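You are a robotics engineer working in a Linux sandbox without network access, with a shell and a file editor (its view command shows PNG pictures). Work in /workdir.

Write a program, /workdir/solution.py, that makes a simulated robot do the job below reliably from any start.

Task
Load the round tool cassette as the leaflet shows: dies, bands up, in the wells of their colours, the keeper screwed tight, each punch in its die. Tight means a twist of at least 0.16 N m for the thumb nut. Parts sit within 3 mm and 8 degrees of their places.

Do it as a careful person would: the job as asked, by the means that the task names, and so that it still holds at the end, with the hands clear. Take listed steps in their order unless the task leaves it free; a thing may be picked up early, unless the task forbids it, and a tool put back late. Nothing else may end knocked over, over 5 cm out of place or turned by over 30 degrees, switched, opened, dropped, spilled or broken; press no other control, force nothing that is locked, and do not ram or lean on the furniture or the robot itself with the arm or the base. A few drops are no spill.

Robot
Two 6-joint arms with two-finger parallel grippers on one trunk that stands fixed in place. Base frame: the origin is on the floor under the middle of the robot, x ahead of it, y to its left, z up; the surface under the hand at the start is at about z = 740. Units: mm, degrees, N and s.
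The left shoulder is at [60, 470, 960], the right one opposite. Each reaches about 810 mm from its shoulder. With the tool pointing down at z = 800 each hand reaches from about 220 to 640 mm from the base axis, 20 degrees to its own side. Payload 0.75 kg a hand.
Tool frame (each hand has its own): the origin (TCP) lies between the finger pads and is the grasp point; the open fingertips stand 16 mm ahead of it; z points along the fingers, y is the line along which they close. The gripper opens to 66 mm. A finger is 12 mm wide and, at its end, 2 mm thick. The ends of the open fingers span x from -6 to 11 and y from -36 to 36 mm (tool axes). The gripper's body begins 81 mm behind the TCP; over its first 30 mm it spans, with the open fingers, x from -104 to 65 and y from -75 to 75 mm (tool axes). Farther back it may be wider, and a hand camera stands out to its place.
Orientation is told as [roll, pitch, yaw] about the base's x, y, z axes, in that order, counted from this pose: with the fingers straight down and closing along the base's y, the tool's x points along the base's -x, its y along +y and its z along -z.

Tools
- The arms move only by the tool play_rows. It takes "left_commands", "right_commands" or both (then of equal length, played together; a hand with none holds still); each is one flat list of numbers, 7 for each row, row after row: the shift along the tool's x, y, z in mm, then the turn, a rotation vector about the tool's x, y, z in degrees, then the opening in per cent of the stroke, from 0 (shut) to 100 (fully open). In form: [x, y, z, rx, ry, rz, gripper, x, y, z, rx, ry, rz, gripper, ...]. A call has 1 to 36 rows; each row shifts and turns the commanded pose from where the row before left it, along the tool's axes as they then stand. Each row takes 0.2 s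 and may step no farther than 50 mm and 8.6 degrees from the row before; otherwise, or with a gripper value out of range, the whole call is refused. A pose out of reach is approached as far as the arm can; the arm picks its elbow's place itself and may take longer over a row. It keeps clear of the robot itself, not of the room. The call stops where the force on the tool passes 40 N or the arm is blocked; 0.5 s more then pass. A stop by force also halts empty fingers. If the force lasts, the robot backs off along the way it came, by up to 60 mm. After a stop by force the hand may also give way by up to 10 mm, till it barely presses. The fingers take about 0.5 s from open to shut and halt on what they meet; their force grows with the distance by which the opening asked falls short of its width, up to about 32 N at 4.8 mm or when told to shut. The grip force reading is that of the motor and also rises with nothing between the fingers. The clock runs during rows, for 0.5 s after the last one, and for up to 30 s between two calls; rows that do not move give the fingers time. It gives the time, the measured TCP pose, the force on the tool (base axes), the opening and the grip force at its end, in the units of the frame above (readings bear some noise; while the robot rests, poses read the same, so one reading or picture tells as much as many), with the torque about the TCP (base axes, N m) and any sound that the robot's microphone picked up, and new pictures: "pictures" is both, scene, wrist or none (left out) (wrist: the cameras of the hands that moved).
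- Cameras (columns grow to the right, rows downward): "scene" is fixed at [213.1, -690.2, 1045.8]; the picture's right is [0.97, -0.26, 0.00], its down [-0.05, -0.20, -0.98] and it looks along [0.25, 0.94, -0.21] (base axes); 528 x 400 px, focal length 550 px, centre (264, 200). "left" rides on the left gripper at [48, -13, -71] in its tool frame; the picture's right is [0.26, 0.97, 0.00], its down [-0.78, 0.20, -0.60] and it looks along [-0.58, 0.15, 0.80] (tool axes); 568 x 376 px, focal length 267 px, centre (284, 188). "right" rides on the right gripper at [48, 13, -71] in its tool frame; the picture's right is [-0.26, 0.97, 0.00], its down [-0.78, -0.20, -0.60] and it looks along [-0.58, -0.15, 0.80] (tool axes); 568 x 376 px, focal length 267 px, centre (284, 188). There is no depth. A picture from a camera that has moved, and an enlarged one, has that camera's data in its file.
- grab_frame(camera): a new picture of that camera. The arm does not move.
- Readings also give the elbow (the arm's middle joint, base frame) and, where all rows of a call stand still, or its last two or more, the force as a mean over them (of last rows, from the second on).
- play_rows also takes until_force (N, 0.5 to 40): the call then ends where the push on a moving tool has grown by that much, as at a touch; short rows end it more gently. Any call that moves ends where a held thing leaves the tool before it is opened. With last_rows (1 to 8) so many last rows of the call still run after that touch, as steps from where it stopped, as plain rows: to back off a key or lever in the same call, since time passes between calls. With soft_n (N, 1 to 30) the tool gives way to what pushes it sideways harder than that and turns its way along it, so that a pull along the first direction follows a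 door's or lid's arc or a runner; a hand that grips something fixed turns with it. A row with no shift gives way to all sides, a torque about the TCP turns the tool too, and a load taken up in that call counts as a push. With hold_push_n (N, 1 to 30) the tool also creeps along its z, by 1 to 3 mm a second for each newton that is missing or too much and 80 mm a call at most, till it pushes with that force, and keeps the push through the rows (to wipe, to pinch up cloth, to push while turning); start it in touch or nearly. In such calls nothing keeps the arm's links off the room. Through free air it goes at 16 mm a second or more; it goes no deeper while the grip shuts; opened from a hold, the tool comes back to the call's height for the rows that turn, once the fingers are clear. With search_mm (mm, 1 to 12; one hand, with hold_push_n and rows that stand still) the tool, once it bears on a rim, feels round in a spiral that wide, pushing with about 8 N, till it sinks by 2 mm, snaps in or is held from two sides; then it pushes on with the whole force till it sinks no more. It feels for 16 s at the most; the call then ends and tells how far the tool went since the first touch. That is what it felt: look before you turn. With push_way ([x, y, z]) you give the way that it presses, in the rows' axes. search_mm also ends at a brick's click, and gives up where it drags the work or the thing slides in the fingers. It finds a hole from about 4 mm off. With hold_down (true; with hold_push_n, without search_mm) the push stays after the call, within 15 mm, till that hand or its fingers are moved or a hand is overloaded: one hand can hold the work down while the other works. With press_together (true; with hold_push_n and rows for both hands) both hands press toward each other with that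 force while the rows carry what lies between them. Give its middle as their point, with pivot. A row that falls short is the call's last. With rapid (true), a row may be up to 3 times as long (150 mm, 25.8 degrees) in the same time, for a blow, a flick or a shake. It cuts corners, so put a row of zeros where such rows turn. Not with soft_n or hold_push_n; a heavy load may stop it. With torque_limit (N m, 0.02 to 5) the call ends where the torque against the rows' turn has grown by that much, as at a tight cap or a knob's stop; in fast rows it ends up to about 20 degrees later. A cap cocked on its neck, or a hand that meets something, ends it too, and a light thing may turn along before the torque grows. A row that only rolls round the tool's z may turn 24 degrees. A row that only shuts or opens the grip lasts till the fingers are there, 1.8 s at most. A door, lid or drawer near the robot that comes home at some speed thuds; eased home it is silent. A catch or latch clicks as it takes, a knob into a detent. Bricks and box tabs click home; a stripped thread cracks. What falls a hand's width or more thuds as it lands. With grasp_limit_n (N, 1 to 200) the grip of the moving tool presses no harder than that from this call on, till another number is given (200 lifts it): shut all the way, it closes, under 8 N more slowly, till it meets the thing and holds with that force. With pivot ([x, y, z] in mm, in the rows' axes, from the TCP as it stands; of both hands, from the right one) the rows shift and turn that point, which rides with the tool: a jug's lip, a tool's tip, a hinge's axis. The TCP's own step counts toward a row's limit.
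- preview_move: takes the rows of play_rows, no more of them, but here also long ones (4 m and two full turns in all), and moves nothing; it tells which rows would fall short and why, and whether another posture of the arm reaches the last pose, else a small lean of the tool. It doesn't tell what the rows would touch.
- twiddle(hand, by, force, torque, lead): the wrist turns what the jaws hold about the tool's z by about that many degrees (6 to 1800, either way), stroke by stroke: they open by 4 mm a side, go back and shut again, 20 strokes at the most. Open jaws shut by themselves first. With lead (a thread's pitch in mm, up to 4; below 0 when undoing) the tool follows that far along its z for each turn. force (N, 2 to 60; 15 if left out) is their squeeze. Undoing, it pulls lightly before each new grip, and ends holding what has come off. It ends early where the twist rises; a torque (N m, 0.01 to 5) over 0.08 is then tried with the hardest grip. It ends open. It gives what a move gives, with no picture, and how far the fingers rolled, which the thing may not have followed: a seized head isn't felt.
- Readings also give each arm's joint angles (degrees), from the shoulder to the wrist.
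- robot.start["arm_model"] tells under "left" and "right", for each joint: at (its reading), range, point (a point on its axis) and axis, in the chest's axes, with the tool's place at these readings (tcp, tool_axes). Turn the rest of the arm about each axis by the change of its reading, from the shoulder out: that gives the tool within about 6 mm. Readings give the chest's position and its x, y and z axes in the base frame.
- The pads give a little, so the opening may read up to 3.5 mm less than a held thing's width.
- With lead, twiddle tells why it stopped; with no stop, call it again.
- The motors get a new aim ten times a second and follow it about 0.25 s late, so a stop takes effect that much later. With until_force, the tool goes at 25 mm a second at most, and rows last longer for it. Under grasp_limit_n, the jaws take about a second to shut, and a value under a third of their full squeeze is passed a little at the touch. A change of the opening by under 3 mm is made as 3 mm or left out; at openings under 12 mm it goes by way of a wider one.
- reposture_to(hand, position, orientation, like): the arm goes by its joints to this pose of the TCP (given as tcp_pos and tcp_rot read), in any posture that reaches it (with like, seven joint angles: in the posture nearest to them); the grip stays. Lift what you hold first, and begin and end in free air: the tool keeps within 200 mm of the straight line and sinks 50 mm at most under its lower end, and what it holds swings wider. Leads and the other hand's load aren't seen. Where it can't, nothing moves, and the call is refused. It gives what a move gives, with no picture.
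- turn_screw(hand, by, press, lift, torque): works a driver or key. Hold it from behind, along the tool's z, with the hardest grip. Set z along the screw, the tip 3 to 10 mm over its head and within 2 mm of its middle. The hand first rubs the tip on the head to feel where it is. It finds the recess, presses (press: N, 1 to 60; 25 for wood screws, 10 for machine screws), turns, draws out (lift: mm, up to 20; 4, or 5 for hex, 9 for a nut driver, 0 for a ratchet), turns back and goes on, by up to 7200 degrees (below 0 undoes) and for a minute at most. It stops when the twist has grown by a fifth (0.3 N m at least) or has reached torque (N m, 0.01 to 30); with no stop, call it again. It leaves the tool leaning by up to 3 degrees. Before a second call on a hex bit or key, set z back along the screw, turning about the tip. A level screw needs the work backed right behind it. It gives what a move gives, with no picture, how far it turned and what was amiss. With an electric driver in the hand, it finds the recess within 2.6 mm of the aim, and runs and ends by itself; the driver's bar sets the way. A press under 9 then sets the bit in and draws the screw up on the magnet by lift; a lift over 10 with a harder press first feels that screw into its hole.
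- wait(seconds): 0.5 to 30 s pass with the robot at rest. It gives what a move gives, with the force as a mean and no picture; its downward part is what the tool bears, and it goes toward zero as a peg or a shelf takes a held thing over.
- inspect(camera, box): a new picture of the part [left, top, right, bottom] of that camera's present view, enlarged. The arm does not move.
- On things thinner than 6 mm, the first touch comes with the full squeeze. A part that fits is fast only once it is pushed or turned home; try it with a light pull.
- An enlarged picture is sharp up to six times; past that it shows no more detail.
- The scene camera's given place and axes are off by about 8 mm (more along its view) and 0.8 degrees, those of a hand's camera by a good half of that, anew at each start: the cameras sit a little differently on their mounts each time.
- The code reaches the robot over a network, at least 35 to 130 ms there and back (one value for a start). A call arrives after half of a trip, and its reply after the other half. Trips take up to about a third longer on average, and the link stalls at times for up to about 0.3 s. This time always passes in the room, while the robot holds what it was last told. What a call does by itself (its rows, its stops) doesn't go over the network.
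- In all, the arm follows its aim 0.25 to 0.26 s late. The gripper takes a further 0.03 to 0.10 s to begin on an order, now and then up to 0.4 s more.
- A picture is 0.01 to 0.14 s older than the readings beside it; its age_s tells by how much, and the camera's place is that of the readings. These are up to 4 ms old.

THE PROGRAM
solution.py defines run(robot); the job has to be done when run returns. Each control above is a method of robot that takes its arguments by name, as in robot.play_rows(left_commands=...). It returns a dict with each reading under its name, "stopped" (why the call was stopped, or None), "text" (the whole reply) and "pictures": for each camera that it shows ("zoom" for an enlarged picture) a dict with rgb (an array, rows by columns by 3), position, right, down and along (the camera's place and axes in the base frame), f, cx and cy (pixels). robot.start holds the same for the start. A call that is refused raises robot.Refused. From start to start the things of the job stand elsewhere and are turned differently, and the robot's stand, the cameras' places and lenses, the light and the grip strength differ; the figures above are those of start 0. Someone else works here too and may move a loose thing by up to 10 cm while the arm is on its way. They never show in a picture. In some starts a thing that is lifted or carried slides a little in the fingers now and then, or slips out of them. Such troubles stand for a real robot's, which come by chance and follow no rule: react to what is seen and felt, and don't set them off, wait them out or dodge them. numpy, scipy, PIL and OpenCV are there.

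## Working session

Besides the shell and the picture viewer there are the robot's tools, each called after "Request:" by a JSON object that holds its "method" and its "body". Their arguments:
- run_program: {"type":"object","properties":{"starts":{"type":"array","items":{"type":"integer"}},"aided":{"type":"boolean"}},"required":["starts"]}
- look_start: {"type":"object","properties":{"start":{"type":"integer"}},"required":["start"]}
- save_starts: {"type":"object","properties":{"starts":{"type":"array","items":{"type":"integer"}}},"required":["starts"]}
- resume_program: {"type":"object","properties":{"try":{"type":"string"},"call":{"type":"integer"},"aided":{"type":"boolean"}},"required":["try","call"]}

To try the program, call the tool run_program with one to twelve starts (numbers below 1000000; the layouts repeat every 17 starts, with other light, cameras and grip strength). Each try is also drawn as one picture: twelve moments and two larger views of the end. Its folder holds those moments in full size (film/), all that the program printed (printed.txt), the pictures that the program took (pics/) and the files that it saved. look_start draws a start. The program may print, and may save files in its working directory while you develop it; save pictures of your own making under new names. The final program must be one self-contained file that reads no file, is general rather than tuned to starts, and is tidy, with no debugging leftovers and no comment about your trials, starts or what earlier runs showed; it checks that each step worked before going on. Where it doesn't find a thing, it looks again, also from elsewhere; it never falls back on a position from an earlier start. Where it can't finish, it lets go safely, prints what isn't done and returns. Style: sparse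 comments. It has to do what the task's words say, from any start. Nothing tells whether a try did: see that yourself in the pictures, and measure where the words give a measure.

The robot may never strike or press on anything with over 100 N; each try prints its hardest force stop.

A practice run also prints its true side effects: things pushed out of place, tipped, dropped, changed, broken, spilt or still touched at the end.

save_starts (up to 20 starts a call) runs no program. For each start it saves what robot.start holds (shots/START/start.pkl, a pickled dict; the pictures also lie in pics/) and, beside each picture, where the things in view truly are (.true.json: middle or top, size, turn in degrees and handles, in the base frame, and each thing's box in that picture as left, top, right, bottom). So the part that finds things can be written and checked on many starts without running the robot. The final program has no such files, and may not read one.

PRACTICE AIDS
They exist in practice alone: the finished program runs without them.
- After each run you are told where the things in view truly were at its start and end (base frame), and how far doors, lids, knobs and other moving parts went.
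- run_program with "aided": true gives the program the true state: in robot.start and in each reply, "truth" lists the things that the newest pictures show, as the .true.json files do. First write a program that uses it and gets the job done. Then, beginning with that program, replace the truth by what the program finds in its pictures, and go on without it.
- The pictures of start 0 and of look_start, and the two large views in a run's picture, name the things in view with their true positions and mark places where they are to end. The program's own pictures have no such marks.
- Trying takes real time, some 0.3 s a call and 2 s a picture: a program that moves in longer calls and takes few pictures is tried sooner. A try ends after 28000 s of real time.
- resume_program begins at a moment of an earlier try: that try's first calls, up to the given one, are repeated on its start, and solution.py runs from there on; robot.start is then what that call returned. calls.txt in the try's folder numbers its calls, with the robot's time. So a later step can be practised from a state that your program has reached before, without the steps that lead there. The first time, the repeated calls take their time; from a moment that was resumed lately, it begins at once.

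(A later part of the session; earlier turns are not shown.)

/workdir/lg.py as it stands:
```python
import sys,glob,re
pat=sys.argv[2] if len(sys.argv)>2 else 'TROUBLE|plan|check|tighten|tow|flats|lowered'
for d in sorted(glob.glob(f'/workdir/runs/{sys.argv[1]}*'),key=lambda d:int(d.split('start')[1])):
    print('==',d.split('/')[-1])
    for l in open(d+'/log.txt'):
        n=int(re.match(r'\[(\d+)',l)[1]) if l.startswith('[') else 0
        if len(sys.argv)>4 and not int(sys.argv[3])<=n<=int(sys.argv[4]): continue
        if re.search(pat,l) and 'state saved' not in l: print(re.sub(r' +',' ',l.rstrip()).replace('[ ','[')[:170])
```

```bash
cd /workdir; python3 lg.py 017_start3 'nut|stroke|regrip|hover|lowered|tighten|TROUBLE|down' 125 300 | grep -v TRUTH | head -70; python3 lg.py 017_start13 'nut|tow|hover|lowered|TROUBLE|down|judge' 160 222 | head -30
```

```text
== 017_start3
[140 181s] hover [-0.1 -0.5 -0.95] [-0.12 0.08 0.02]
[141 183s] lowered 6.0 [-0.09 -0.47 7.53] [2.1, -2.6, 4.0]
[142 185s] lowered -5.0 [-0.55 -0.77 -0.86] [-3.5, 1.6, 10.7]
[146 189s] plan nut left cost 4.4 lean -10 yaw -174 open 52.0 rest (array([300., 60., 740.]), 0)
[148 196s] fit nut 0 0.81 miss [-0.47 0.87 1.03 0.16 -0.08 1.64] surprise 1.2
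[150 198s] fit nut 0 0.62 miss [-0.18 0.27 -0.9 0.75 -0.67 4.38] surprise 3.0
[156 205s] held nut 0.71 [-0.37 -0.02 0.05 0.45 1.11 0.02] gap 29.2
[158 210s] held nut 0.8 [0.21 -0.19 -2.66 -0.53 -0.29 -0.05] gap 29.2
[160 214s] down [-0.74 -0.49 0.68 0.17 0.07 -0.09]
[164 218s] fit nut 0 0.81 miss [-0.03 0.44 -0.45 0.44 -0.38 0.08] surprise 1.2
[164 218s] plan nut left cost 0.0 lean 0 yaw -60 open 52.0 rest None
[166 221s] fit nut 0 0.82 miss [-0.22 -0.03 -0.55 0.1 -0.16 -4.21] surprise 0.5
[168 223s] fit nut 0 0.84 miss [0.03 -0.39 -0.3 0.13 0.14 1.29] surprise 1.8
[172 228s] held nut 0.75 [-0.34 -0.23 -0.05 -0.08 -0.04 -0.01] gap 29.2
[175 231s] held nut 0.77 [0.18 0.16 0.2 0.44 -0.16 0.02] gap 29.2
[178 233s] held nut 0.78 [0.07 0.04 0.07 0.12 -0.11 0.01] gap 29.2
[179 235s] hover [1.64 0.71 0.44] [0.12 -0.14 0.21]
[181 237s] hover [1.83 0.51 0.64] [0.11 -0.13 -0.19]
[183 240s] hover [0.15 -0.42 -0.86] [-0.06 0.02 -0.2 ]
[184 242s] lowered 2.0 [-1.02 -0.09 6.91] [-0.4, 0.7, 12.6]
[185 248s] stroke 160 True [-0.01, 0.19, 0.12] [-1.29 0.34 -1.66] 29.2
[189 254s] held nut 0.77 [-2.77 0.19 0.15 -1.06 0.51 0.12] gap 40.4
[189 254s] regrip [-2.67 -0.17 1.12] [-0.56 0.24 7.09 0.26 -0.15 154.86] [-0.11 0.71 -0. ]
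[190 255s] hover [0.53 0.11 0.65] [-0.16 -0.04 -0.04]
[193 270s] stroke 160 True [0.03, 0.39, 0.13] [0.09 -0.61 -2.12] 29.2
[197 276s] held nut 0.78 [-1.13 0.61 0.46 -0.35 0.3 0.02] gap 40.4
[197 276s] regrip [-0.84 -0.48 -1.12] [-0.07 0.31 5.76 0.17 -0.64 155.53] [0.26 0.15 -0. ]
[199 289s] stroke 160 True [0.01, 0.22, 0.06] [-0.21 0.19 -0.8 ] 29.2
[203 295s] held nut 0.78 [-0.3 0.17 -0.72 0.3 0.13 -0.01] gap 40.0
[203 295s] regrip [-1.4 0.07 -0.16] [-0.25 0.43 4.67 0.2 -0.51 155.33] [0.32 0.27 0. ]
[204 296s] hover [0.21 0.02 -0.17] [-0.1 -0.09 0. ]
[206 309s] stroke 160 True [0.06, 0.35, 0.14] [-0.51 -0.38 -0.59] 29.2
[210 314s] held nut 0.79 [-1.62 0.32 -1.28 0.32 0.28 0. ] gap 40.4
[210 314s] regrip [-1.48 -0.32 1.55] [0.19 0.52 3.61 0.23 -0.25 155.24] [0.16 0.05 0. ]
[211 315s] hover [-1.52 1.21 -1.67] [0.08 0.28 0.01]
[213 318s] hover [-1.11 -0.54 0.63] [0.17 0.21 0.02]
[215 320s] hover [-0.31 -0.85 0.32] [0.17 0.21 0.02]
[217 332s] stroke 160 True [-0.15, -0.05, 0.09] [0.18 -0.51 -1.2 ] 29.2
[221 338s] held nut 0.76 [-1.35 1.92 -0.4 -0.1 0.19 0.02] gap 40.4
[221 338s] regrip [-1.04 -1.45 -0.09] [0.4 0.49 2.57 0.08 -0.64 154.74] [0.19 0.27 -0. ]
[222 339s] hover [-0.23 0.46 0.25] [-0.19 0.25 0.09]
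[224 352s] stroke 160 True [-0.07, -0.4, 0.02] [-0.23 -0.4 -0.87] 29.2
[228 358s] held nut 0.78 [-0.38 2.03 -0.89 0.73 -0.21 -0.02] gap 40.0
[228 358s] regrip [-0.78 -1.68 0.66] [0.65 0.45 1.36 0. -0.53 155.29] [0.17 -0.38 -0. ]
[229 359s] hover [-0.27 0.8 -0.87] [-0.03 -0.01 0.07]
[231 361s] hover [0.83 0.07 0.5 ] [-0.06 -0.37 0.07]
[233 375s] stroke 160 True [-0.13, -0.1, 0.13] [-0.82 -0.98 -1.19] 29.2
[237 380s] held nut 0.76 [-0.35 1.5 -0.19 0.19 0.01 0.02] gap 40.4
[237 380s] regrip [0.49 -1.41 -0.42] [1.41 0.63 0.5 -0.02 -0.69 155.78] [0.35 -0.53 -0. ]
[238 381s] hover [1. 1.18 0.47] [0.12 -0.13 0.07]
[240 384s] hover [0.41 0.03 0.18] [0.2 -0.19 -0.23]
[242 391s] stroke -68 False [0.11, 0.14, -0.2] [1.3 1.03 -0.73] 29.6
[243 392s] tighten 0.15 lag 2.5 -68.45081918968289 29.2
[244 393s] tighten 0.17 lag 2.195907718076242 -65.64672690775913 29.2
[245 394s] tighten 0.18 lag 2.4076622672262005 -63.35848145690908 29.2
[246 395s] tighten 0.23 lag 2.528791262704239 -60.97961045238712 29.2
[247 396s] tighten 0.2 lag 2.282938002850017 -58.233757192532906 29.2
[248 397s] tighten 0.11 lag 2.328496926091624 -55.7793161157745 29.2
[249 398s] tighten 0.16 lag 2.318691967841218 -53.2695111575241 29.2
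[250 399s] tighten 0.2 lag 2.2133091278768404 -50.664128317559715 29.2
[251 400s] tighten 0.17 lag 2.5955000604566294 -48.54631925013951 29.2
[252 401s] tighten 0.16 lag 2.3716180812024845 -45.82243727088536 29.2
[256 405s] held nut 0.77 [-1.5 -0.93 -0.29 0.46 0.25 -0.02] gap 40.4
[256 405s] regrip [-1.47 1.05 -0.4 ] [1.84 0.91 -0.01 0.05 -0.45 157.13] [0.63 0.09 -0. ]
[257 406s] hover [-0.23 0.67 0.35] [-0.08 -0.08 -1.34]
[259 408s] hover [1.71 -0.98 0.93] [-0.02 -0.26 0.26]
[261 411s] hover [-0.8 0.15 0.28] [-0.09 0.17 -0.04]
[263 414s] stroke -141 False [0.14, 0.29, -0.25] [-0.3 -0.09 -0.49] 29.2
[264 415s] tighten 0.28 lag 2.293010451871936 -140.48948355299808 29.2
== 017_start13
[172 220s] hover [2.03 -0.76 0.17] [-0.25 -0.36 0.21]
[174 222s] hover [-1.45 1.32 -0.66] [0.29 0.37 -0.19]
[176 224s] hover [0.26 0.55 0.95] [-0.02 -0.03 -0.09]
[177 226s] lowered 6.0 [-0.24 -0.11 8.06] [-4.6, 3.7, 2.8]
[178 228s] lowered -5.0 [-0.96 -0.41 1.22] [-8.1, 6.9, 4.8]
[182 232s] judge keeper [0.08 0.05 -0.06 -0.03 -0.09 -0.41] True
[188 238s] tow [-49.79 41.78 0. ] [-49.79 41.78 0. ] [0. 0. 0.] [1.0, 0.7, 5.7]
[189 241s] tow [-49.79 41.78 0. ] [-4.47 6.2 0. ] [-45.32 35.58 -1.84] [19.6, -16.4, 1.1]
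[190 244s] tow [-49.79 41.78 0. ] [2.35 0.72 0. ] [-52.14 41.07 -1.78] [17.6, -15.5, -0.4]
[194 248s] judge keeper [-0.24 0.01 -0.11 -0.12 -0.11 -0.93] True
[194 248s] TRUTH nut [372.0, 202.0, 748.0] 122.0 0 | believed loose 0 [362.68 202.45 748.18] 0
[194 248s] plan nut left cost 0.5 lean 0 yaw -40 open 52.0 rest None
[196 251s] fit nut 0 0.82 miss [-0.76 0.56 0.22 -0.04 0.17 1.7 ] surprise 1.3
[198 253s] fit nut 0 0.83 miss [0.03 -0.43 0.79 0.03 0.03 0.46] surprise 2.2
[204 260s] held nut 0.8 [-0.37 0.53 0.12 0.21 -0.01 -0.06] gap 29.1
[204 260s] TRUTH nut [371.0, 203.0, 793.0] 122.0 0 | believed held 0 [0. 0. 8.] 0
[205 262s] TROUBLE the left hand was stopped: stopped in row 8 (left hand): the held thing left the tool; the commanded pose is now the measured one
[207 266s] TRUTH nut [482.0, 120.0, 785.0] 126.0 0 | believed lost 0 [0. 0. 8.] 0
[211 268s] rummage nut 0.79 [475.52 120.44 775.73 -1.34 -8.79 -1.67] 34.8 True
[211 268s] judge nut [-22.33 12.58 -14.52 -1.44 -8.77 -3.04] False
[211 268s] TRUTH nut [482.0, 120.0, 785.0] 126.0 0 | believed askew 0 [474.3 120.65 783.63] -9
[211 268s] TROUBLE no hand can bring the nut to its place
[212 272s] TRUTH nut [482.0, 120.0, 785.0] 126.0 0 | believed askew 0 [474.3 120.65 783.63] -9
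[212 272s] TROUBLE no hand can bring the nut to its place
[213 274s] TRUTH nut [482.0, 120.0, 785.0] 126.0 0 | believed askew 0 [474.3 120.65 783.63] -9
[213 274s] TROUBLE no hand can bring the nut to its place
[214 276s] TRUTH nut [482.0, 120.0, 785.0] 126.0 0 | believed askew 0 [474.3 120.65 783.63] -9
[214 276s] TROUBLE no hand can bring the nut to its place
[215 279s] TRUTH nut [482.0, 120.0, 785.0] 126.0 0 | believed askew 0 [474.3 120.65 783.63] -9
```

```bash
cd /workdir && python3 lg.py 017_start2 'nut|stroke|regrip|hover|lowered|tighten|TROUBLE|down|punch|flats' 140 400 | grep -v TRUTH | cut -c1-130;  python3 lg.py 017_start1 'nut' 160 190 | head -8
```

```text
== 017_start2
[141 166s] down [1.86 -0.07 -0.72 0. -0.36 -0.01]
[159 194s] hover [1.84 0.32 0.9 ] [-0.2 -0.01 0.19]
[161 196s] hover [0.8 0.34 -0.19] [0.06 0.14 -0.11]
[163 199s] hover [0.15 -1.48 -0.69] [0.02 0.01 -0.21]
[165 201s] hover [-0.71 0.33 -0.49] [0.06 0.14 0.09]
[166 203s] lowered 6.0 [-0.76 -0.25 6.39] [-0.5, 0.6, 3.8]
[167 204s] lowered -5.0 [-0.31 -0.79 -0.92] [-1.5, -0.9, 10.5]
[171 208s] plan nut left cost 0.0 lean 0 yaw -40 open 52.0 rest None
[173 212s] fit nut 0 0.82 miss [0.49 -0.48 -1.24 -0. 0.26 -6.14] surprise 1.4
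[175 214s] fit nut 0 0.83 miss [-0.11 -0.14 0.25 0.09 -0.02 0.03] surprise 0.8
[179 218s] held nut 0.8 [0.03 0.22 0.24 -0.07 -0.59 -0.04] gap 29.1
[182 221s] held nut 0.8 [-0.02 0.01 -0.02 -0.02 0.1 -0.03] gap 29.1
[185 223s] held nut 0.79 [-0. 0. 0.03 0.04 -0.1 -0.03] gap 29.1
[186 224s] hover [0.23 -0.85 -1.19] [-0.14 0.2 0.12]
[188 227s] hover [-0.13 -0.81 0.51] [0.01 0.06 -0.08]
[189 229s] lowered 2.0 [0.06 0.15 7.69] [2.3, 0.3, 11.6]
[190 235s] stroke 159 True [0.29, 0.35, 0.09] [0.4 -0.41 -0.9 ] 29.1
[194 241s] held nut 0.79 [0.26 -0.38 -0.43 0.67 1.29 -0.01] gap 40.1
[194 241s] regrip [-1.37 0.07 1.31] [0.17 -0.11 7.01 -0.08 1.14 158.56] [0.17 -0.43 0. ]
[195 242s] hover [0.35 0.4 -1.98] [0.09 0.05 -0. ]
[198 255s] stroke 159 True [0.1, 0.38, 0.1] [0.1 0.09 -1.8 ] 29.1
[202 261s] held nut 0.81 [1.59 -0.02 0.4 -0.32 -0.55 0.02] gap 40.1
[202 261s] regrip [-1.21 0.47 1.68] [-0.39 0.16 6.14 0.1 0.93 158.18] [0.64 0.58 -0. ]
[204 275s] stroke 160 True [0.1, 0.4, 0.09] [-0.1 0.4 -0.81] 29.3
[208 281s] held nut 0.79 [-0.25 0.44 -0.29 -0.23 0.12 -0.01] gap 40.3
[208 281s] regrip [-0.78 0.33 1.94] [-0.12 0.13 4.95 0.01 1.01 158.42] [0.86 0.4 -0. ]
[210 292s] stroke 160 True [0.03, 0.05, 0.06] [0.1 0.1 -0.5] 29.1
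[214 298s] held nut 0.8 [-0.06 0.17 -0.03 -0.04 0.09 -0. ] gap 40.1
[214 298s] regrip [-0.38 -0.28 2.16] [-0.2 0.29 4.14 0.12 1.04 158.17] [0.82 0.24 -0. ]
[216 312s] stroke 159 True [-0.12, 0.14, 0.13] [-0.1 0. -0.8] 29.3
[220 317s] held nut 0.8 [0.72 0.1 -1.01 -0.28 -0.1 0.01] gap 40.3
[220 317s] regrip [-0.75 0.27 3.25] [-0.18 0.2 2.98 0.02 0.85 157.88] [0.86 0.33 0. ]
[221 318s] hover [-1.18 -0.44 -0.91] [-0.08 -0.04 -0.41]
[223 321s] hover [-0.34 -0.6 -0.41] [0.05 0.14 0.2 ]
[225 333s] stroke 160 True [-0.16, -0.14, 0.06] [0. -0.8 -1.2] 29.3
[229 339s] held nut 0.8 [0.59 -0.6 -0.34 0.13 0.09 0. ] gap 40.3
[229 339s] regrip [0.03 -0.4 0.36] [0.02 0.11 1.65 0.1 0.93 157.61] [-0. -0.06 0. ]
[231 353s] stroke 159 True [-0.12, -0.01, 0.11] [-0.5 -0.1 -0.9] 29.1
[235 359s] held nut 0.79 [0.79 -0.05 -0.37 -0.1 -0.02 -0.02] gap 40.1
[235 359s] regrip [-0.23 -0.16 1.01] [-0.81 0.6 0.65 0.07 0.74 157.37] [-0.16 -0.15 0. ]
[237 365s] stroke -84 False [0.09, -0.02, -0.32] [0.1 -0.1 -0.1] 29.3
[238 366s] tighten 0.21 lag 2.508402512643613 -84.4665357483176 29.3
[239 367s] tighten 0.37 lag 3.212934351299495 -82.67106758697348 29.3
[240 368s] tighten 0.39 lag 2.910252187221957 -79.86838542289594 29.3
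[241 369s] tighten 0.33 lag 3.2240714877006837 -77.68220472337465 29.3
[245 373s] check nut 0.79 [0.14 0.09 -0.15 -0.57 -0.77 0. ]
[245 373s] judge nut [0.14 0.09 -0.15 -0.57 -0.77 0. ] True
[245 373s] plan yellow punch left cost 2.4 lean 20 yaw -67 open 40.0 rest None
[247 378s] fit yellow punch 0 0.72 miss [0.03 0.6 -0.31 0.11 0.14 -2.32] surprise 0.8
[249 380s] fit yellow punch 0 0.73 miss [-0.2 -0.08 -0.31 0.06 0.12 1.3 ] surprise 1.0
[253 385s] held yellow punch 0.75 [0.13 -1.37 0.41 -0.47 0.13 -0. ] gap 16.9
[254 385s] flats 0.72 [-0.17 0.19 0.4 -0. 0. 45.38]
[257 389s] held yellow punch 0.68 [-0.05 0.03 -0.27 0.07 0.2 -0.06] gap 16.9
[260 391s] held yellow punch 0.73 [0.06 0.24 0.04 0.17 -0.11 0. ] gap 16.9
[261 393s] hover [0.51 -0.15 0.45] [-0.15 -0.08 0.14]
[262 395s] lowered 8.0 [-0.12 0.57 7.33] [-3.4, 2.9, 3.4]
[263 396s] lowered -5.0 [0.7 -0.91 -0.18] [-2.2, 0.5, 12.1]
[267 402s] check yellow punch 0.71 [0.08 -0.26 0.86 -0.21 -0.37 -0.02]
[267 402s] judge yellow punch [0.08 -0.26 0.86 -0.21 -0.37 -0.02] True
[267 402s] plan red punch left cost 1.0 lean 15 yaw -40 open 40.0 rest None
[269 405s] fit red punch 0 0.59 miss [0.07 0.1 -1.46 0.23 0.26 0.35] surprise 1.7
[271 407s] fit red punch 0 0.62 miss [0.39 0.05 -0.75 0.1 0.22 0.78] surprise 1.6
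[277 414s] held red punch 0.71 [0.13 -0.52 1.02 -0.35 -0.21 -0. ] gap 16.9
[280 416s] held red punch 0.74 [0.02 0.02 -0.05 0.08 0.06 0.02] gap 16.9
[283 419s] held red punch 0.72 [-0.09 -0.01 0.06 -0.08 0.03 0.02] gap 16.9
[284 421s] hover [-0.67 -1.24 2.01] [-0.06 0.01 -0.07]
[286 423s] hover [-0.14 0.9 0.21] [-0.01 0.1 -0.07]
[288 426s] hover [-0.73 0.48 -1.08] [0.27 0.39 0.26]
[289 427s] lowered 8.0 [0.15 0.35 8.67] [-0.9, -0.6, 3.2]
[290 429s] lowered -5.0 [0.92 -0.42 -0.14] [-2.8, 1.8, 10.3]
[294 434s] check red punch 0.7 [0.24 0.14 0.69 0.3 -0.26 0. ]
[294 434s] judge red punch [0.24 0.14 0.69 0.3 -0.26 0. ] True
[294 434s] plan blue punch right cost 4.2 lean 30 yaw -35 open 40.0 rest None
[297 443s] fit blue punch 0 0.69 miss [-0.95 1.38 -0.06 0.36 0.28 -2.82] surprise 1.2
[299 445s] fit blue punch 0 0.73 miss [-0.04 0.43 -0.76 0.14 0.1 -1.71] surprise 2.5
[304 451s] held blue punch 0.76 [-0.09 -0.91 0.4 -0.76 0.23 0. ] gap 16.9
[307 455s] held blue punch 0.67 [-0.35 0.28 0.02 0.06 0.09 0.02] gap 16.9
[310 458s] held blue punch 0.68 [0.06 0.09 -0.01 0.08 -0.11 -0.01] gap 16.9
[311 460s] hover [-0.51 0.56 0.19] [-0.5 -0.15 0.15]
[313 462s] hover [-0.88 -0.82 -1.3 ] [0.12 0.14 -0.22]
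[315 465s] hover [1.66 1.15 1.19] [-0.07 -0.28 -0.23]
[317 467s] hover [-0.9 -0.4 -0.48] [-0.13 0.01 0.1 ]
[318 469s] lowered 8.0 [1.34 -1.39 10.39] [4.2, 6.2, 4.0]
[319 471s] lowered -5.0 [2.08 -1.5 0.48] [4.1, 5.1, 9.3]
[323 475s] check blue punch 0.74 [-0.04 0.2 0.62 -0.33 -0.38 0. ]
[323 475s] judge blue punch [-0.04 0.2 0.62 -0.33 -0.38 0. ] True
== 017_start1
[160 202s] held nut 0.81 [-0.02 0.02 -0. 0.12 0.08 -0.01] gap 29.0
[160 202s] TRUTH nut [308.0, -124.0, 870.0] -54.0 2 | believed held 0 [0. 0. 8.] 0
[160 202s] TROUBLE there is no way to set the nut down
[162 204s] held nut 0.8 [-0. -0.03 0.02 -0.08 -0.03 0.01] gap 29.0
[162 204s] TRUTH nut [309.0, -123.0, 870.0] -54.0 2 | believed held 0 [0. 0. 8.] 0
[162 204s] TROUBLE there is no way to set the nut down
[164 206s] held nut 0.81 [-0. 0.01 -0.01 0.01 0.01 0. ] gap 29.0
```

```bash
cd /workdir && ls && wc -l src/*.py && cat src/a_geom.py src/b_arm.py
```

```text
build.sh
dev.py
ed.py
exp.py
exp1.py
fits.py
lg.py
mont.py
pics
plot.py
replay.py
runs
shots
solution.py
src
start0
sv.py
t1.py
t10.py
t11.py
t12.py
t13.py
t14.py
t15.py
t16.py
t17.py
t18.py
t19.py
t2.py
t20.py
t21.py
t22.py
t23.py
t24.py
t25.py
t3.py
t4.py
t5.py
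t6.py
t7.py
t8.py
t9.py
tmp
   89 src/a_geom.py
  284 src/b_arm.py
  299 src/c_vision.py
  132 src/d_parts.py
  115 src/e_world.py
  198 src/f_bench.py
  169 src/g_find.py
  144 src/g_plan.py
  370 src/h_job.py
   54 src/rec.py
 1854 total
"""Loads the round tool cassette: dies, keeper, thumb nut, punches."""
import math

import cv2
import numpy as np
from scipy.spatial import ConvexHull
from scipy.spatial.transform import Rotation

EX, EY, EZ = np.eye(3)
DOWN = np.diag([-1.0, 1.0, -1.0])


# ---------------------------------------------------------------- geometry

def unit(v):
    v = np.asarray(v, float)
    return v / np.maximum(np.linalg.norm(v, axis=-1, keepdims=True), 1e-12)


def norm(v):
    return float(np.linalg.norm(v))


def rot(v):
    return cv2.Rodrigues(np.radians(np.asarray(v, float)))[0]


def rotvec(R):
    return Rotation.from_matrix(R).as_rotvec(degrees=True)


def heading(deg):
    return np.array([math.cos(math.radians(deg)), math.sin(math.radians(deg)), 0.0])


def bearing(v):
    return math.degrees(math.atan2(v[1], v[0]))


def wrap(deg, period=360.0):
    return (deg + period / 2) % period - period / 2


def swing(a, b):
    """The least rotation that turns direction a into b."""
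    c = np.cross(a, b)
    return rot(unit(c) * math.degrees(math.atan2(norm(c), np.dot(a, b))))


def pose(R=None, p=(0, 0, 0)):
    T = np.eye(4)
    if R is not None:
        T[:3, :3] = R
    T[:3, 3] = p
    return T


def inv(T):
    return pose(T[:3, :3].T, -T[:3, :3].T @ T[:3, 3])


def apply(T, X):
    return np.asarray(X, float) @ T[:3, :3].T + T[:3, 3]


def twist(v):
    return pose(rot(v[3:]), v[:3])


def untwist(T):
    return np.r_[T[:3, 3], rotvec(T[:3, :3])]


def shifted(T, d):
    T = np.array(T)
    T[..., :3, 3] += d
    return T


def blend(A, B, s):
    turn = rot(s * rotvec(B[:3, :3] @ A[:3, :3].T))
    return pose(turn @ A[:3, :3], A[:3, 3] + s * (B[:3, 3] - A[:3, 3]))


def hand_axes(yaw, lean):
    """Fingers down, leaning by `lean` so that they point along `yaw`."""
    return rot(EZ * yaw) @ rot(-EY * lean) @ DOWN


# ---------------------------------------------------------------- the arms

def turns(axis, deg):
    """Rotations about the y (1) or z (2) axis, for an array of angles."""
    a = np.radians(deg)
    R = np.zeros(np.shape(a) + (3, 3))
    i, j = (axis + 1) % 3, (axis + 2) % 3
    R[..., axis, axis] = 1
    R[..., i, i] = R[..., j, j] = np.cos(a)
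    R[..., j, i], R[..., i, j] = np.sin(a), -np.sin(a)
    return R


class Chain:
    """Waist, shoulder, elbow, forearm roll, wrist pitch and wrist roll of one arm."""

    def __init__(self, model, chest):
        point, tcp = apply(chest, model['point']), apply(chest, model['tcp'])
        self.shoulder, upper = point[1], point[3] - point[1]
        self.upper, self.fore, self.hand = norm(upper), norm(point[5] - point[3]), norm(tcp - point[5])
        bend = math.degrees(math.acos(upper[2] / self.upper)) - model['at'][1]
        limits = np.delete(model['range'], 2, axis=0) + np.array([0, bend, -bend, 0, 0, 0])[:, None]
        self.low = np.maximum(limits[:, 0] + 6, [-110, -60, 20, -100, 15, -180])
        self.high = np.minimum(limits[:, 1] - [6, 2, 6, 6, 6, 6], [110, 90, 140, 100, 120, 180])

    def forward(self, q):
        q = np.moveaxis(np.asarray(q, float), -1, 0)
        waist = turns(2, q[0])
        fore = waist @ turns(1, q[1] + q[2])
        T = np.zeros(q.shape[1:] + (4, 4))
        T[..., :3, :3] = fore @ turns(2, q[3]) @ turns(1, q[4]) @ turns(2, q[5])
        T[..., :3, 3] = (self.shoulder + self.upper * (waist @ turns(1, q[1]))[..., 2]
                         + self.fore * fore[..., 2] + self.hand * T[..., :3, 2])
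        T[..., 3, 3] = 1
        return T

    def inverse(self, T):
        """Joint angles; a pose out of reach gives a straight elbow."""
        w = np.moveaxis(T[..., :3, 3] - self.hand * T[..., :3, 2] - self.shoulder, -1, 0)
        cos = ((w ** 2).sum(0) - self.upper ** 2 - self.fore ** 2) / (2 * self.upper * self.fore)
        elbow = np.arccos(np.clip(cos, -1, 1))
        shoulder = np.arctan2(np.hypot(w[0], w[1]), w[2]) - np.arctan2(
            self.fore * np.sin(elbow), self.upper + self.fore * np.cos(elbow))
        waist = np.arctan2(w[1], w[0])
        fore = turns(2, np.degrees(waist)) @ turns(1, np.degrees(shoulder + elbow))
        M = np.swapaxes(fore, -1, -2) @ T[..., :3, :3]
        return np.degrees(np.stack([waist, shoulder, elbow, np.arctan2(M[..., 1, 2], M[..., 0, 2]),
                                    np.arccos(np.clip(M[..., 2, 2], -1, 1)),
                                    np.arctan2(M[..., 2, 1], -M[..., 2, 0])], -1))

    def room(self, q):
        """Degrees left to the nearest joint limit."""
        return np.minimum(q - self.low, self.high - q).min(-1)

    def jacobian(self, q, point=(0, 0, 0)):
        T = self.forward(q + np.vstack([np.zeros(6), 0.01 * np.eye(6)]))
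        p = T[:, :3, :3] @ np.asarray(point, float) + T[:, :3, 3]
        return np.c_[p[1:] - p[0], rotvec(T[1:, :3, :3] @ T[0, :3, :3].T)].T / 0.01


class Belief:
    """One Kalman filter for the errors of both arms and the places of the parts."""

    def __init__(self):
        self.x, self.P, self.slots = np.zeros(0), np.zeros((0, 0)), {}

    def reset(self, name, value, sigma):
        if name not in self.slots:
            self.slots[name] = np.arange(len(value)) + len(self.x)
            self.x, self.P = np.pad(self.x, (0, len(value))), np.pad(self.P, (0, len(value)))
        i = self.slots[name]
        self.x[i], self.P[i], self.P[:, i] = value, 0, 0
        self.loosen(name, sigma)

    def loosen(self, name, sigma):
        i = self.slots[name]
        self.P[i, i] += np.square(sigma)

    def __getitem__(self, name):
        return self.x[self.slots[name]]

    def linearise(self, names, model, x):
        """The pose that `model` predicts from the state x, and its slopes as twists."""
        split = lambda y: [y[self.slots[name]] for name in names]
        T, J = model(*split(x)), np.zeros((6, len(x)))
        for i in np.concatenate([self.slots[name] for name in names]):
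            y = x.copy()
            y[i] += 0.01
            J[:, i] = untwist(inv(T) @ model(*split(y))) / 0.01
        return T, J

    def predict(self, names, model):
        T, J = self.linearise(names, model, self.x)
        return T, J @ self.P @ J.T

    def update(self, names, model, seen, noise):
        x = self.x
        for _ in range(3):
            T, J = self.linearise(names, model, x)
            gain = self.P @ J.T @ np.linalg.inv(J @ self.P @ J.T + noise)
            x = self.x + gain @ (J @ (x - self.x) - untwist(inv(seen) @ T))
        self.x, self.P = x, self.P - gain @ J @ self.P
        self.P = (self.P + self.P.T) / 2


def between(A, B):
    """Poses from A (left out) to B, no farther apart than a row may step."""
    step = untwist(inv(A) @ B)
    n = math.ceil(max(norm(step[:3]) / 49.5, norm(step[3:]) / 8.5, 1e-6))
    return [blend(A, B, (i + 1) / n) for i in range(n)]


class Blocked(Exception):
    """A step could not be done as planned."""


class Arm:
    """Moves one hand to true poses, making up for the joints' offsets, friction and sag."""

    STROKE = 66.0
    FRICTION = np.array([0.14, 1.1, 0.38, 0.15, 0.2, 0.12])
    # joint offsets, camera mount, shift of the whole arm, bending of the joints under their load
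    ERRORS = np.r_[[2, 1.5, 1.5, 3, 3, 3], [4, 4, 5, 0.4, 0.4, 0.5], [2, 2, 4], [0, 0.04, 0.06, 0.1, 0.1, 0]]

    def __init__(self, robot, side, belief):
        self.robot, self.side, self.belief = robot, side, belief
        self.sign = 1 if side == 'left' else -1
        start = robot.start
        self.chain = Chain(start['arm_model'][side], pose(np.array(start['chest axes']).T, start['chest position']))
        belief.reset(side, 0 * self.ERRORS, self.ERRORS)
        self.note(start)
        camera = View(start['pictures'][side]).T
        self.mount = pose(self.read[:3, :3].T @ camera[:3, :3], (48.0, -12.6 * self.sign, -71.1))
        self.camera_shift = (self.read @ self.mount - camera)[:3, 3]
        self.gains = white_balance(View(start['pictures'][side]))
        self.opening, self.load, self.grasp = self.STROKE, None, None
        self.play = np.c_[np.zeros(6), self.FRICTION]
        self.play_cov = np.array([np.diag([0.0, (0.03 + 0.12 * f) ** 2]) for f in self.FRICTION])
        self.lose_aim()

    def note(self, reply):
        get = lambda name: reply[self.side + '_' + name]
        self.read = pose(Rotation.from_euler('xyz', get('tcp_rot'), degrees=True).as_matrix() @ DOWN, get('tcp_pos'))
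        self.q, self.gap, self.reply = self.chain.inverse(self.read), get('finger_gap'), reply

    def lose_aim(self):
        """After the robot has steered by itself, the commanded pose is only known roughly."""
        self.aim = self.read.copy()
        self.play[:, 0] = 0
        self.play_cov[:, 0, 0] = 1.0
        self.play_cov[:, 0, 1] = self.play_cov[:, 1, 0] = 0

    def offsets(self, q, errors):
        lever = (self.chain.forward(q + 0.01 * np.eye(6))[:, 2, 3] - self.chain.forward(q)[2, 3]) / 0.01
        return errors[:6] + errors[15:] * lever

    def tool(self, q=None, errors=None):
        q = self.q if q is None else q
        errors = self.belief[self.side] if errors is None else errors
        return shifted(self.chain.forward(q + self.offsets(q, errors)), errors[12:15])

    def eye(self, errors=None):
        errors = self.belief[self.side] if errors is None else errors
        return self.mount @ twist(errors[6:12])

    def joints(self, T):
        """The readings at which the tool truly stands at T (one pose or many)."""
        errors = self.belief[self.side]
        T = np.array(T)
        T[..., :3, 3] -= errors[12:15]
        q = self.chain.inverse(T)
        return q - (self.offsets(q - errors[:6], errors) if q.ndim == 1 else errors[:6])

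    def reaches(self, T):
        q = self.joints(T)
        return (self.chain.room(q) >= 0) & (q[..., 2] + self.belief[self.side][2] > 12)

    def send(self, aims, **options):
        for first in range(0, len(aims), 36):
            rows = []
            for T in aims[first:first + 36]:
                rows += [*untwist(inv(self.aim) @ T), 100 * self.opening / self.STROKE]
                self.aim = T
            self.note(self.robot.play_rows(**{self.side + '_commands': [float(v) for v in rows]}, **options))
            if self.reply['stopped']:
                self.lose_aim()
                raise Blocked(f"the {self.side} hand was stopped: {self.reply['stopped']}")

    def follow(self, path, rest=1, learn=True, **options):
        """Play a path of joint readings, each joint's command leading it by its friction."""
        start, lead = self.q, self.chain.inverse(self.aim) - self.q
        aims, way, mark = [self.aim], np.zeros(6), start
        for q in path:
            moving = np.abs(q - mark) > 0.04
            way, mark = np.where(moving, np.sign(q - mark), way), np.where(moving, q, mark)
            lead = np.where(way != 0, self.play[:, 0] + way * self.play[:, 1], lead)
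            aims += between(aims[-1], self.chain.forward(q + lead))
        self.send(aims[1:] + aims[-1:] * rest, **options)
        travel = np.abs(self.q - start)
        self.belief.loosen(self.side, np.r_[0.004 * np.sqrt(travel + travel[:3].sum()), np.zeros(15)])
        self.play_cov[:, 0, 0] += 0.03 ** 2 + (0.008 * norm(travel[:5]) + 0.002 * travel[5]) ** 2
        for j in np.flatnonzero(way) if learn else ():
            if travel[j] > 0.08 or way[j] * (path[-1][j] - self.q[j]) > 0.06:
                h, P = np.array([1.0, way[j]]), self.play_cov[j]
                gain = P @ h / (h @ P @ h + 0.08 ** 2)
                self.play[j] += gain * np.clip(path[-1][j] + lead[j] - self.q[j] - h @ self.play[j], -3, 3)
                P -= np.outer(gain, h @ P)
        self.play[:, 1] = np.clip(self.play[:, 1], 0.5 * self.FRICTION, 2 * self.FRICTION)

    def straight(self, start, goal, step=25.0):
        """A path along a straight line that slows down towards its end."""
        d = untwist(inv(start) @ goal)
        n = math.ceil(1.5 * max(norm(d[:3]) / step, norm(d[3:]) / 7, 0.1))
        return [self.joints(blend(start, goal, math.sin(math.pi / 2 * (k + 1) / n))) for k in range(n)]

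    def sweep(self, corners):
        """A path through these joint readings that starts and ends gently."""
        fine = np.vstack([np.linspace(a, b, 20, endpoint=False) for a, b in zip(corners, corners[1:])] + [corners[-1]])
        T = self.chain.forward(fine)
        shift = np.linalg.norm(np.diff(T[:, :3, 3], axis=0), axis=1)
        turn = np.linalg.norm(rotvec(T[1:, :3, :3] @ np.swapaxes(T[:-1, :3, :3], 1, 2)), axis=1)
        rows = np.r_[0, np.cumsum(np.maximum(np.maximum(shift / 40, turn / 7.8), 1e-6))]
        speed = np.r_[0.4, np.ones(max(math.ceil(rows[-1] - 1.2), 0)), 0.6, 0.2]
        at = np.cumsum(speed) / speed.sum() * rows[-1]
        return list(np.array([np.interp(at, rows, joint) for joint in fine.T]).T)

    def line(self, goal, step=25.0, **options):
        self.follow(self.straight(self.tool(), goal, step), **options)

    def corner(self, first, goal, step=25.0):
        self.follow(self.straight(self.tool(), first, step) + self.straight(first, goal))

    def settle(self, goal, point, within, tries=5):
        """Nudge the joints till `point` of the tool stands over its place; its height matters little."""
        weight = np.array([3, 3, 0.4, 1.5, 1.5, 1.0])
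        for left in range(tries, -1, -1):
            now = self.tool()
            miss = np.r_[apply(goal, point) - apply(now, point), rotvec(goal[:3, :3] @ now[:3, :3].T)]
            if not left or (norm(miss[:2]) < within and abs(miss[2]) < 2.5 and norm(miss[3:]) < 1.2):
                return norm(miss[:2])
            A = np.vstack([weight[:, None] * self.chain.jacobian(self.q, point), np.diag([1, 4, 2, 1, 1, 1])])
            self.follow([self.q + np.linalg.lstsq(A, np.r_[weight * miss, np.zeros(6)], rcond=None)[0]])

    def relax(self):
        """Stop pressing on whatever the hand touches."""
        self.send(between(self.aim, self.chain.forward(self.q + self.play[:, 0])))

    def roll(self, to, step=23.9, **options):
        """Turn the wrist alone. False if the torque stopped it."""
        by = to - self.chain.inverse(self.aim)[5]
        n = math.ceil(abs(by) / step + 1e-6)
        try:
            self.send([self.aim @ pose(rot(EZ * by * min(k, n) / n)) for k in range(1, n + 2)], **options)
        except Blocked:
            if 'torque' not in self.reply['stopped']:
                raise
        return not self.reply['stopped']

    def fingers(self, opening, **options):
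        self.opening = min(opening, self.STROKE)
        self.send([self.aim] * 2, **options)

    def look(self, at=None, radius=0.0):
        """A picture from the hand; with `at`, an enlarged one of that ball."""
        if at is None:
            picture = self.robot.grab_frame(camera=self.side)['pictures'][self.side]
        else:
            wide = View(self.robot.start['pictures'][self.side])
            wide.T = self.tool() @ self.eye()
            ring = at + radius * np.array([wide.T[:3, :2] @ heading(a)[:2] for a in range(0, 360, 45)])
            uv = wide.project(ring)
            low, high = np.clip(uv.min(0), 0, wide.size - 40), np.clip(uv.max(0), 40, wide.size)
            box = [float(v) for v in (*low, *np.maximum(high, low + 20))]
            picture = self.robot.inspect(camera=self.side, box=box)['pictures']['zoom']
        return self.own(View(picture, self.gains))

    def own(self, view):
        """Give a picture from this hand its true camera pose."""
        if view.arm is None:
            view.arm, self.q = self, self.chain.inverse(shifted(view.T, self.camera_shift) @ inv(self.mount))
        view.T = self.tool() @ self.eye()
        return view
```

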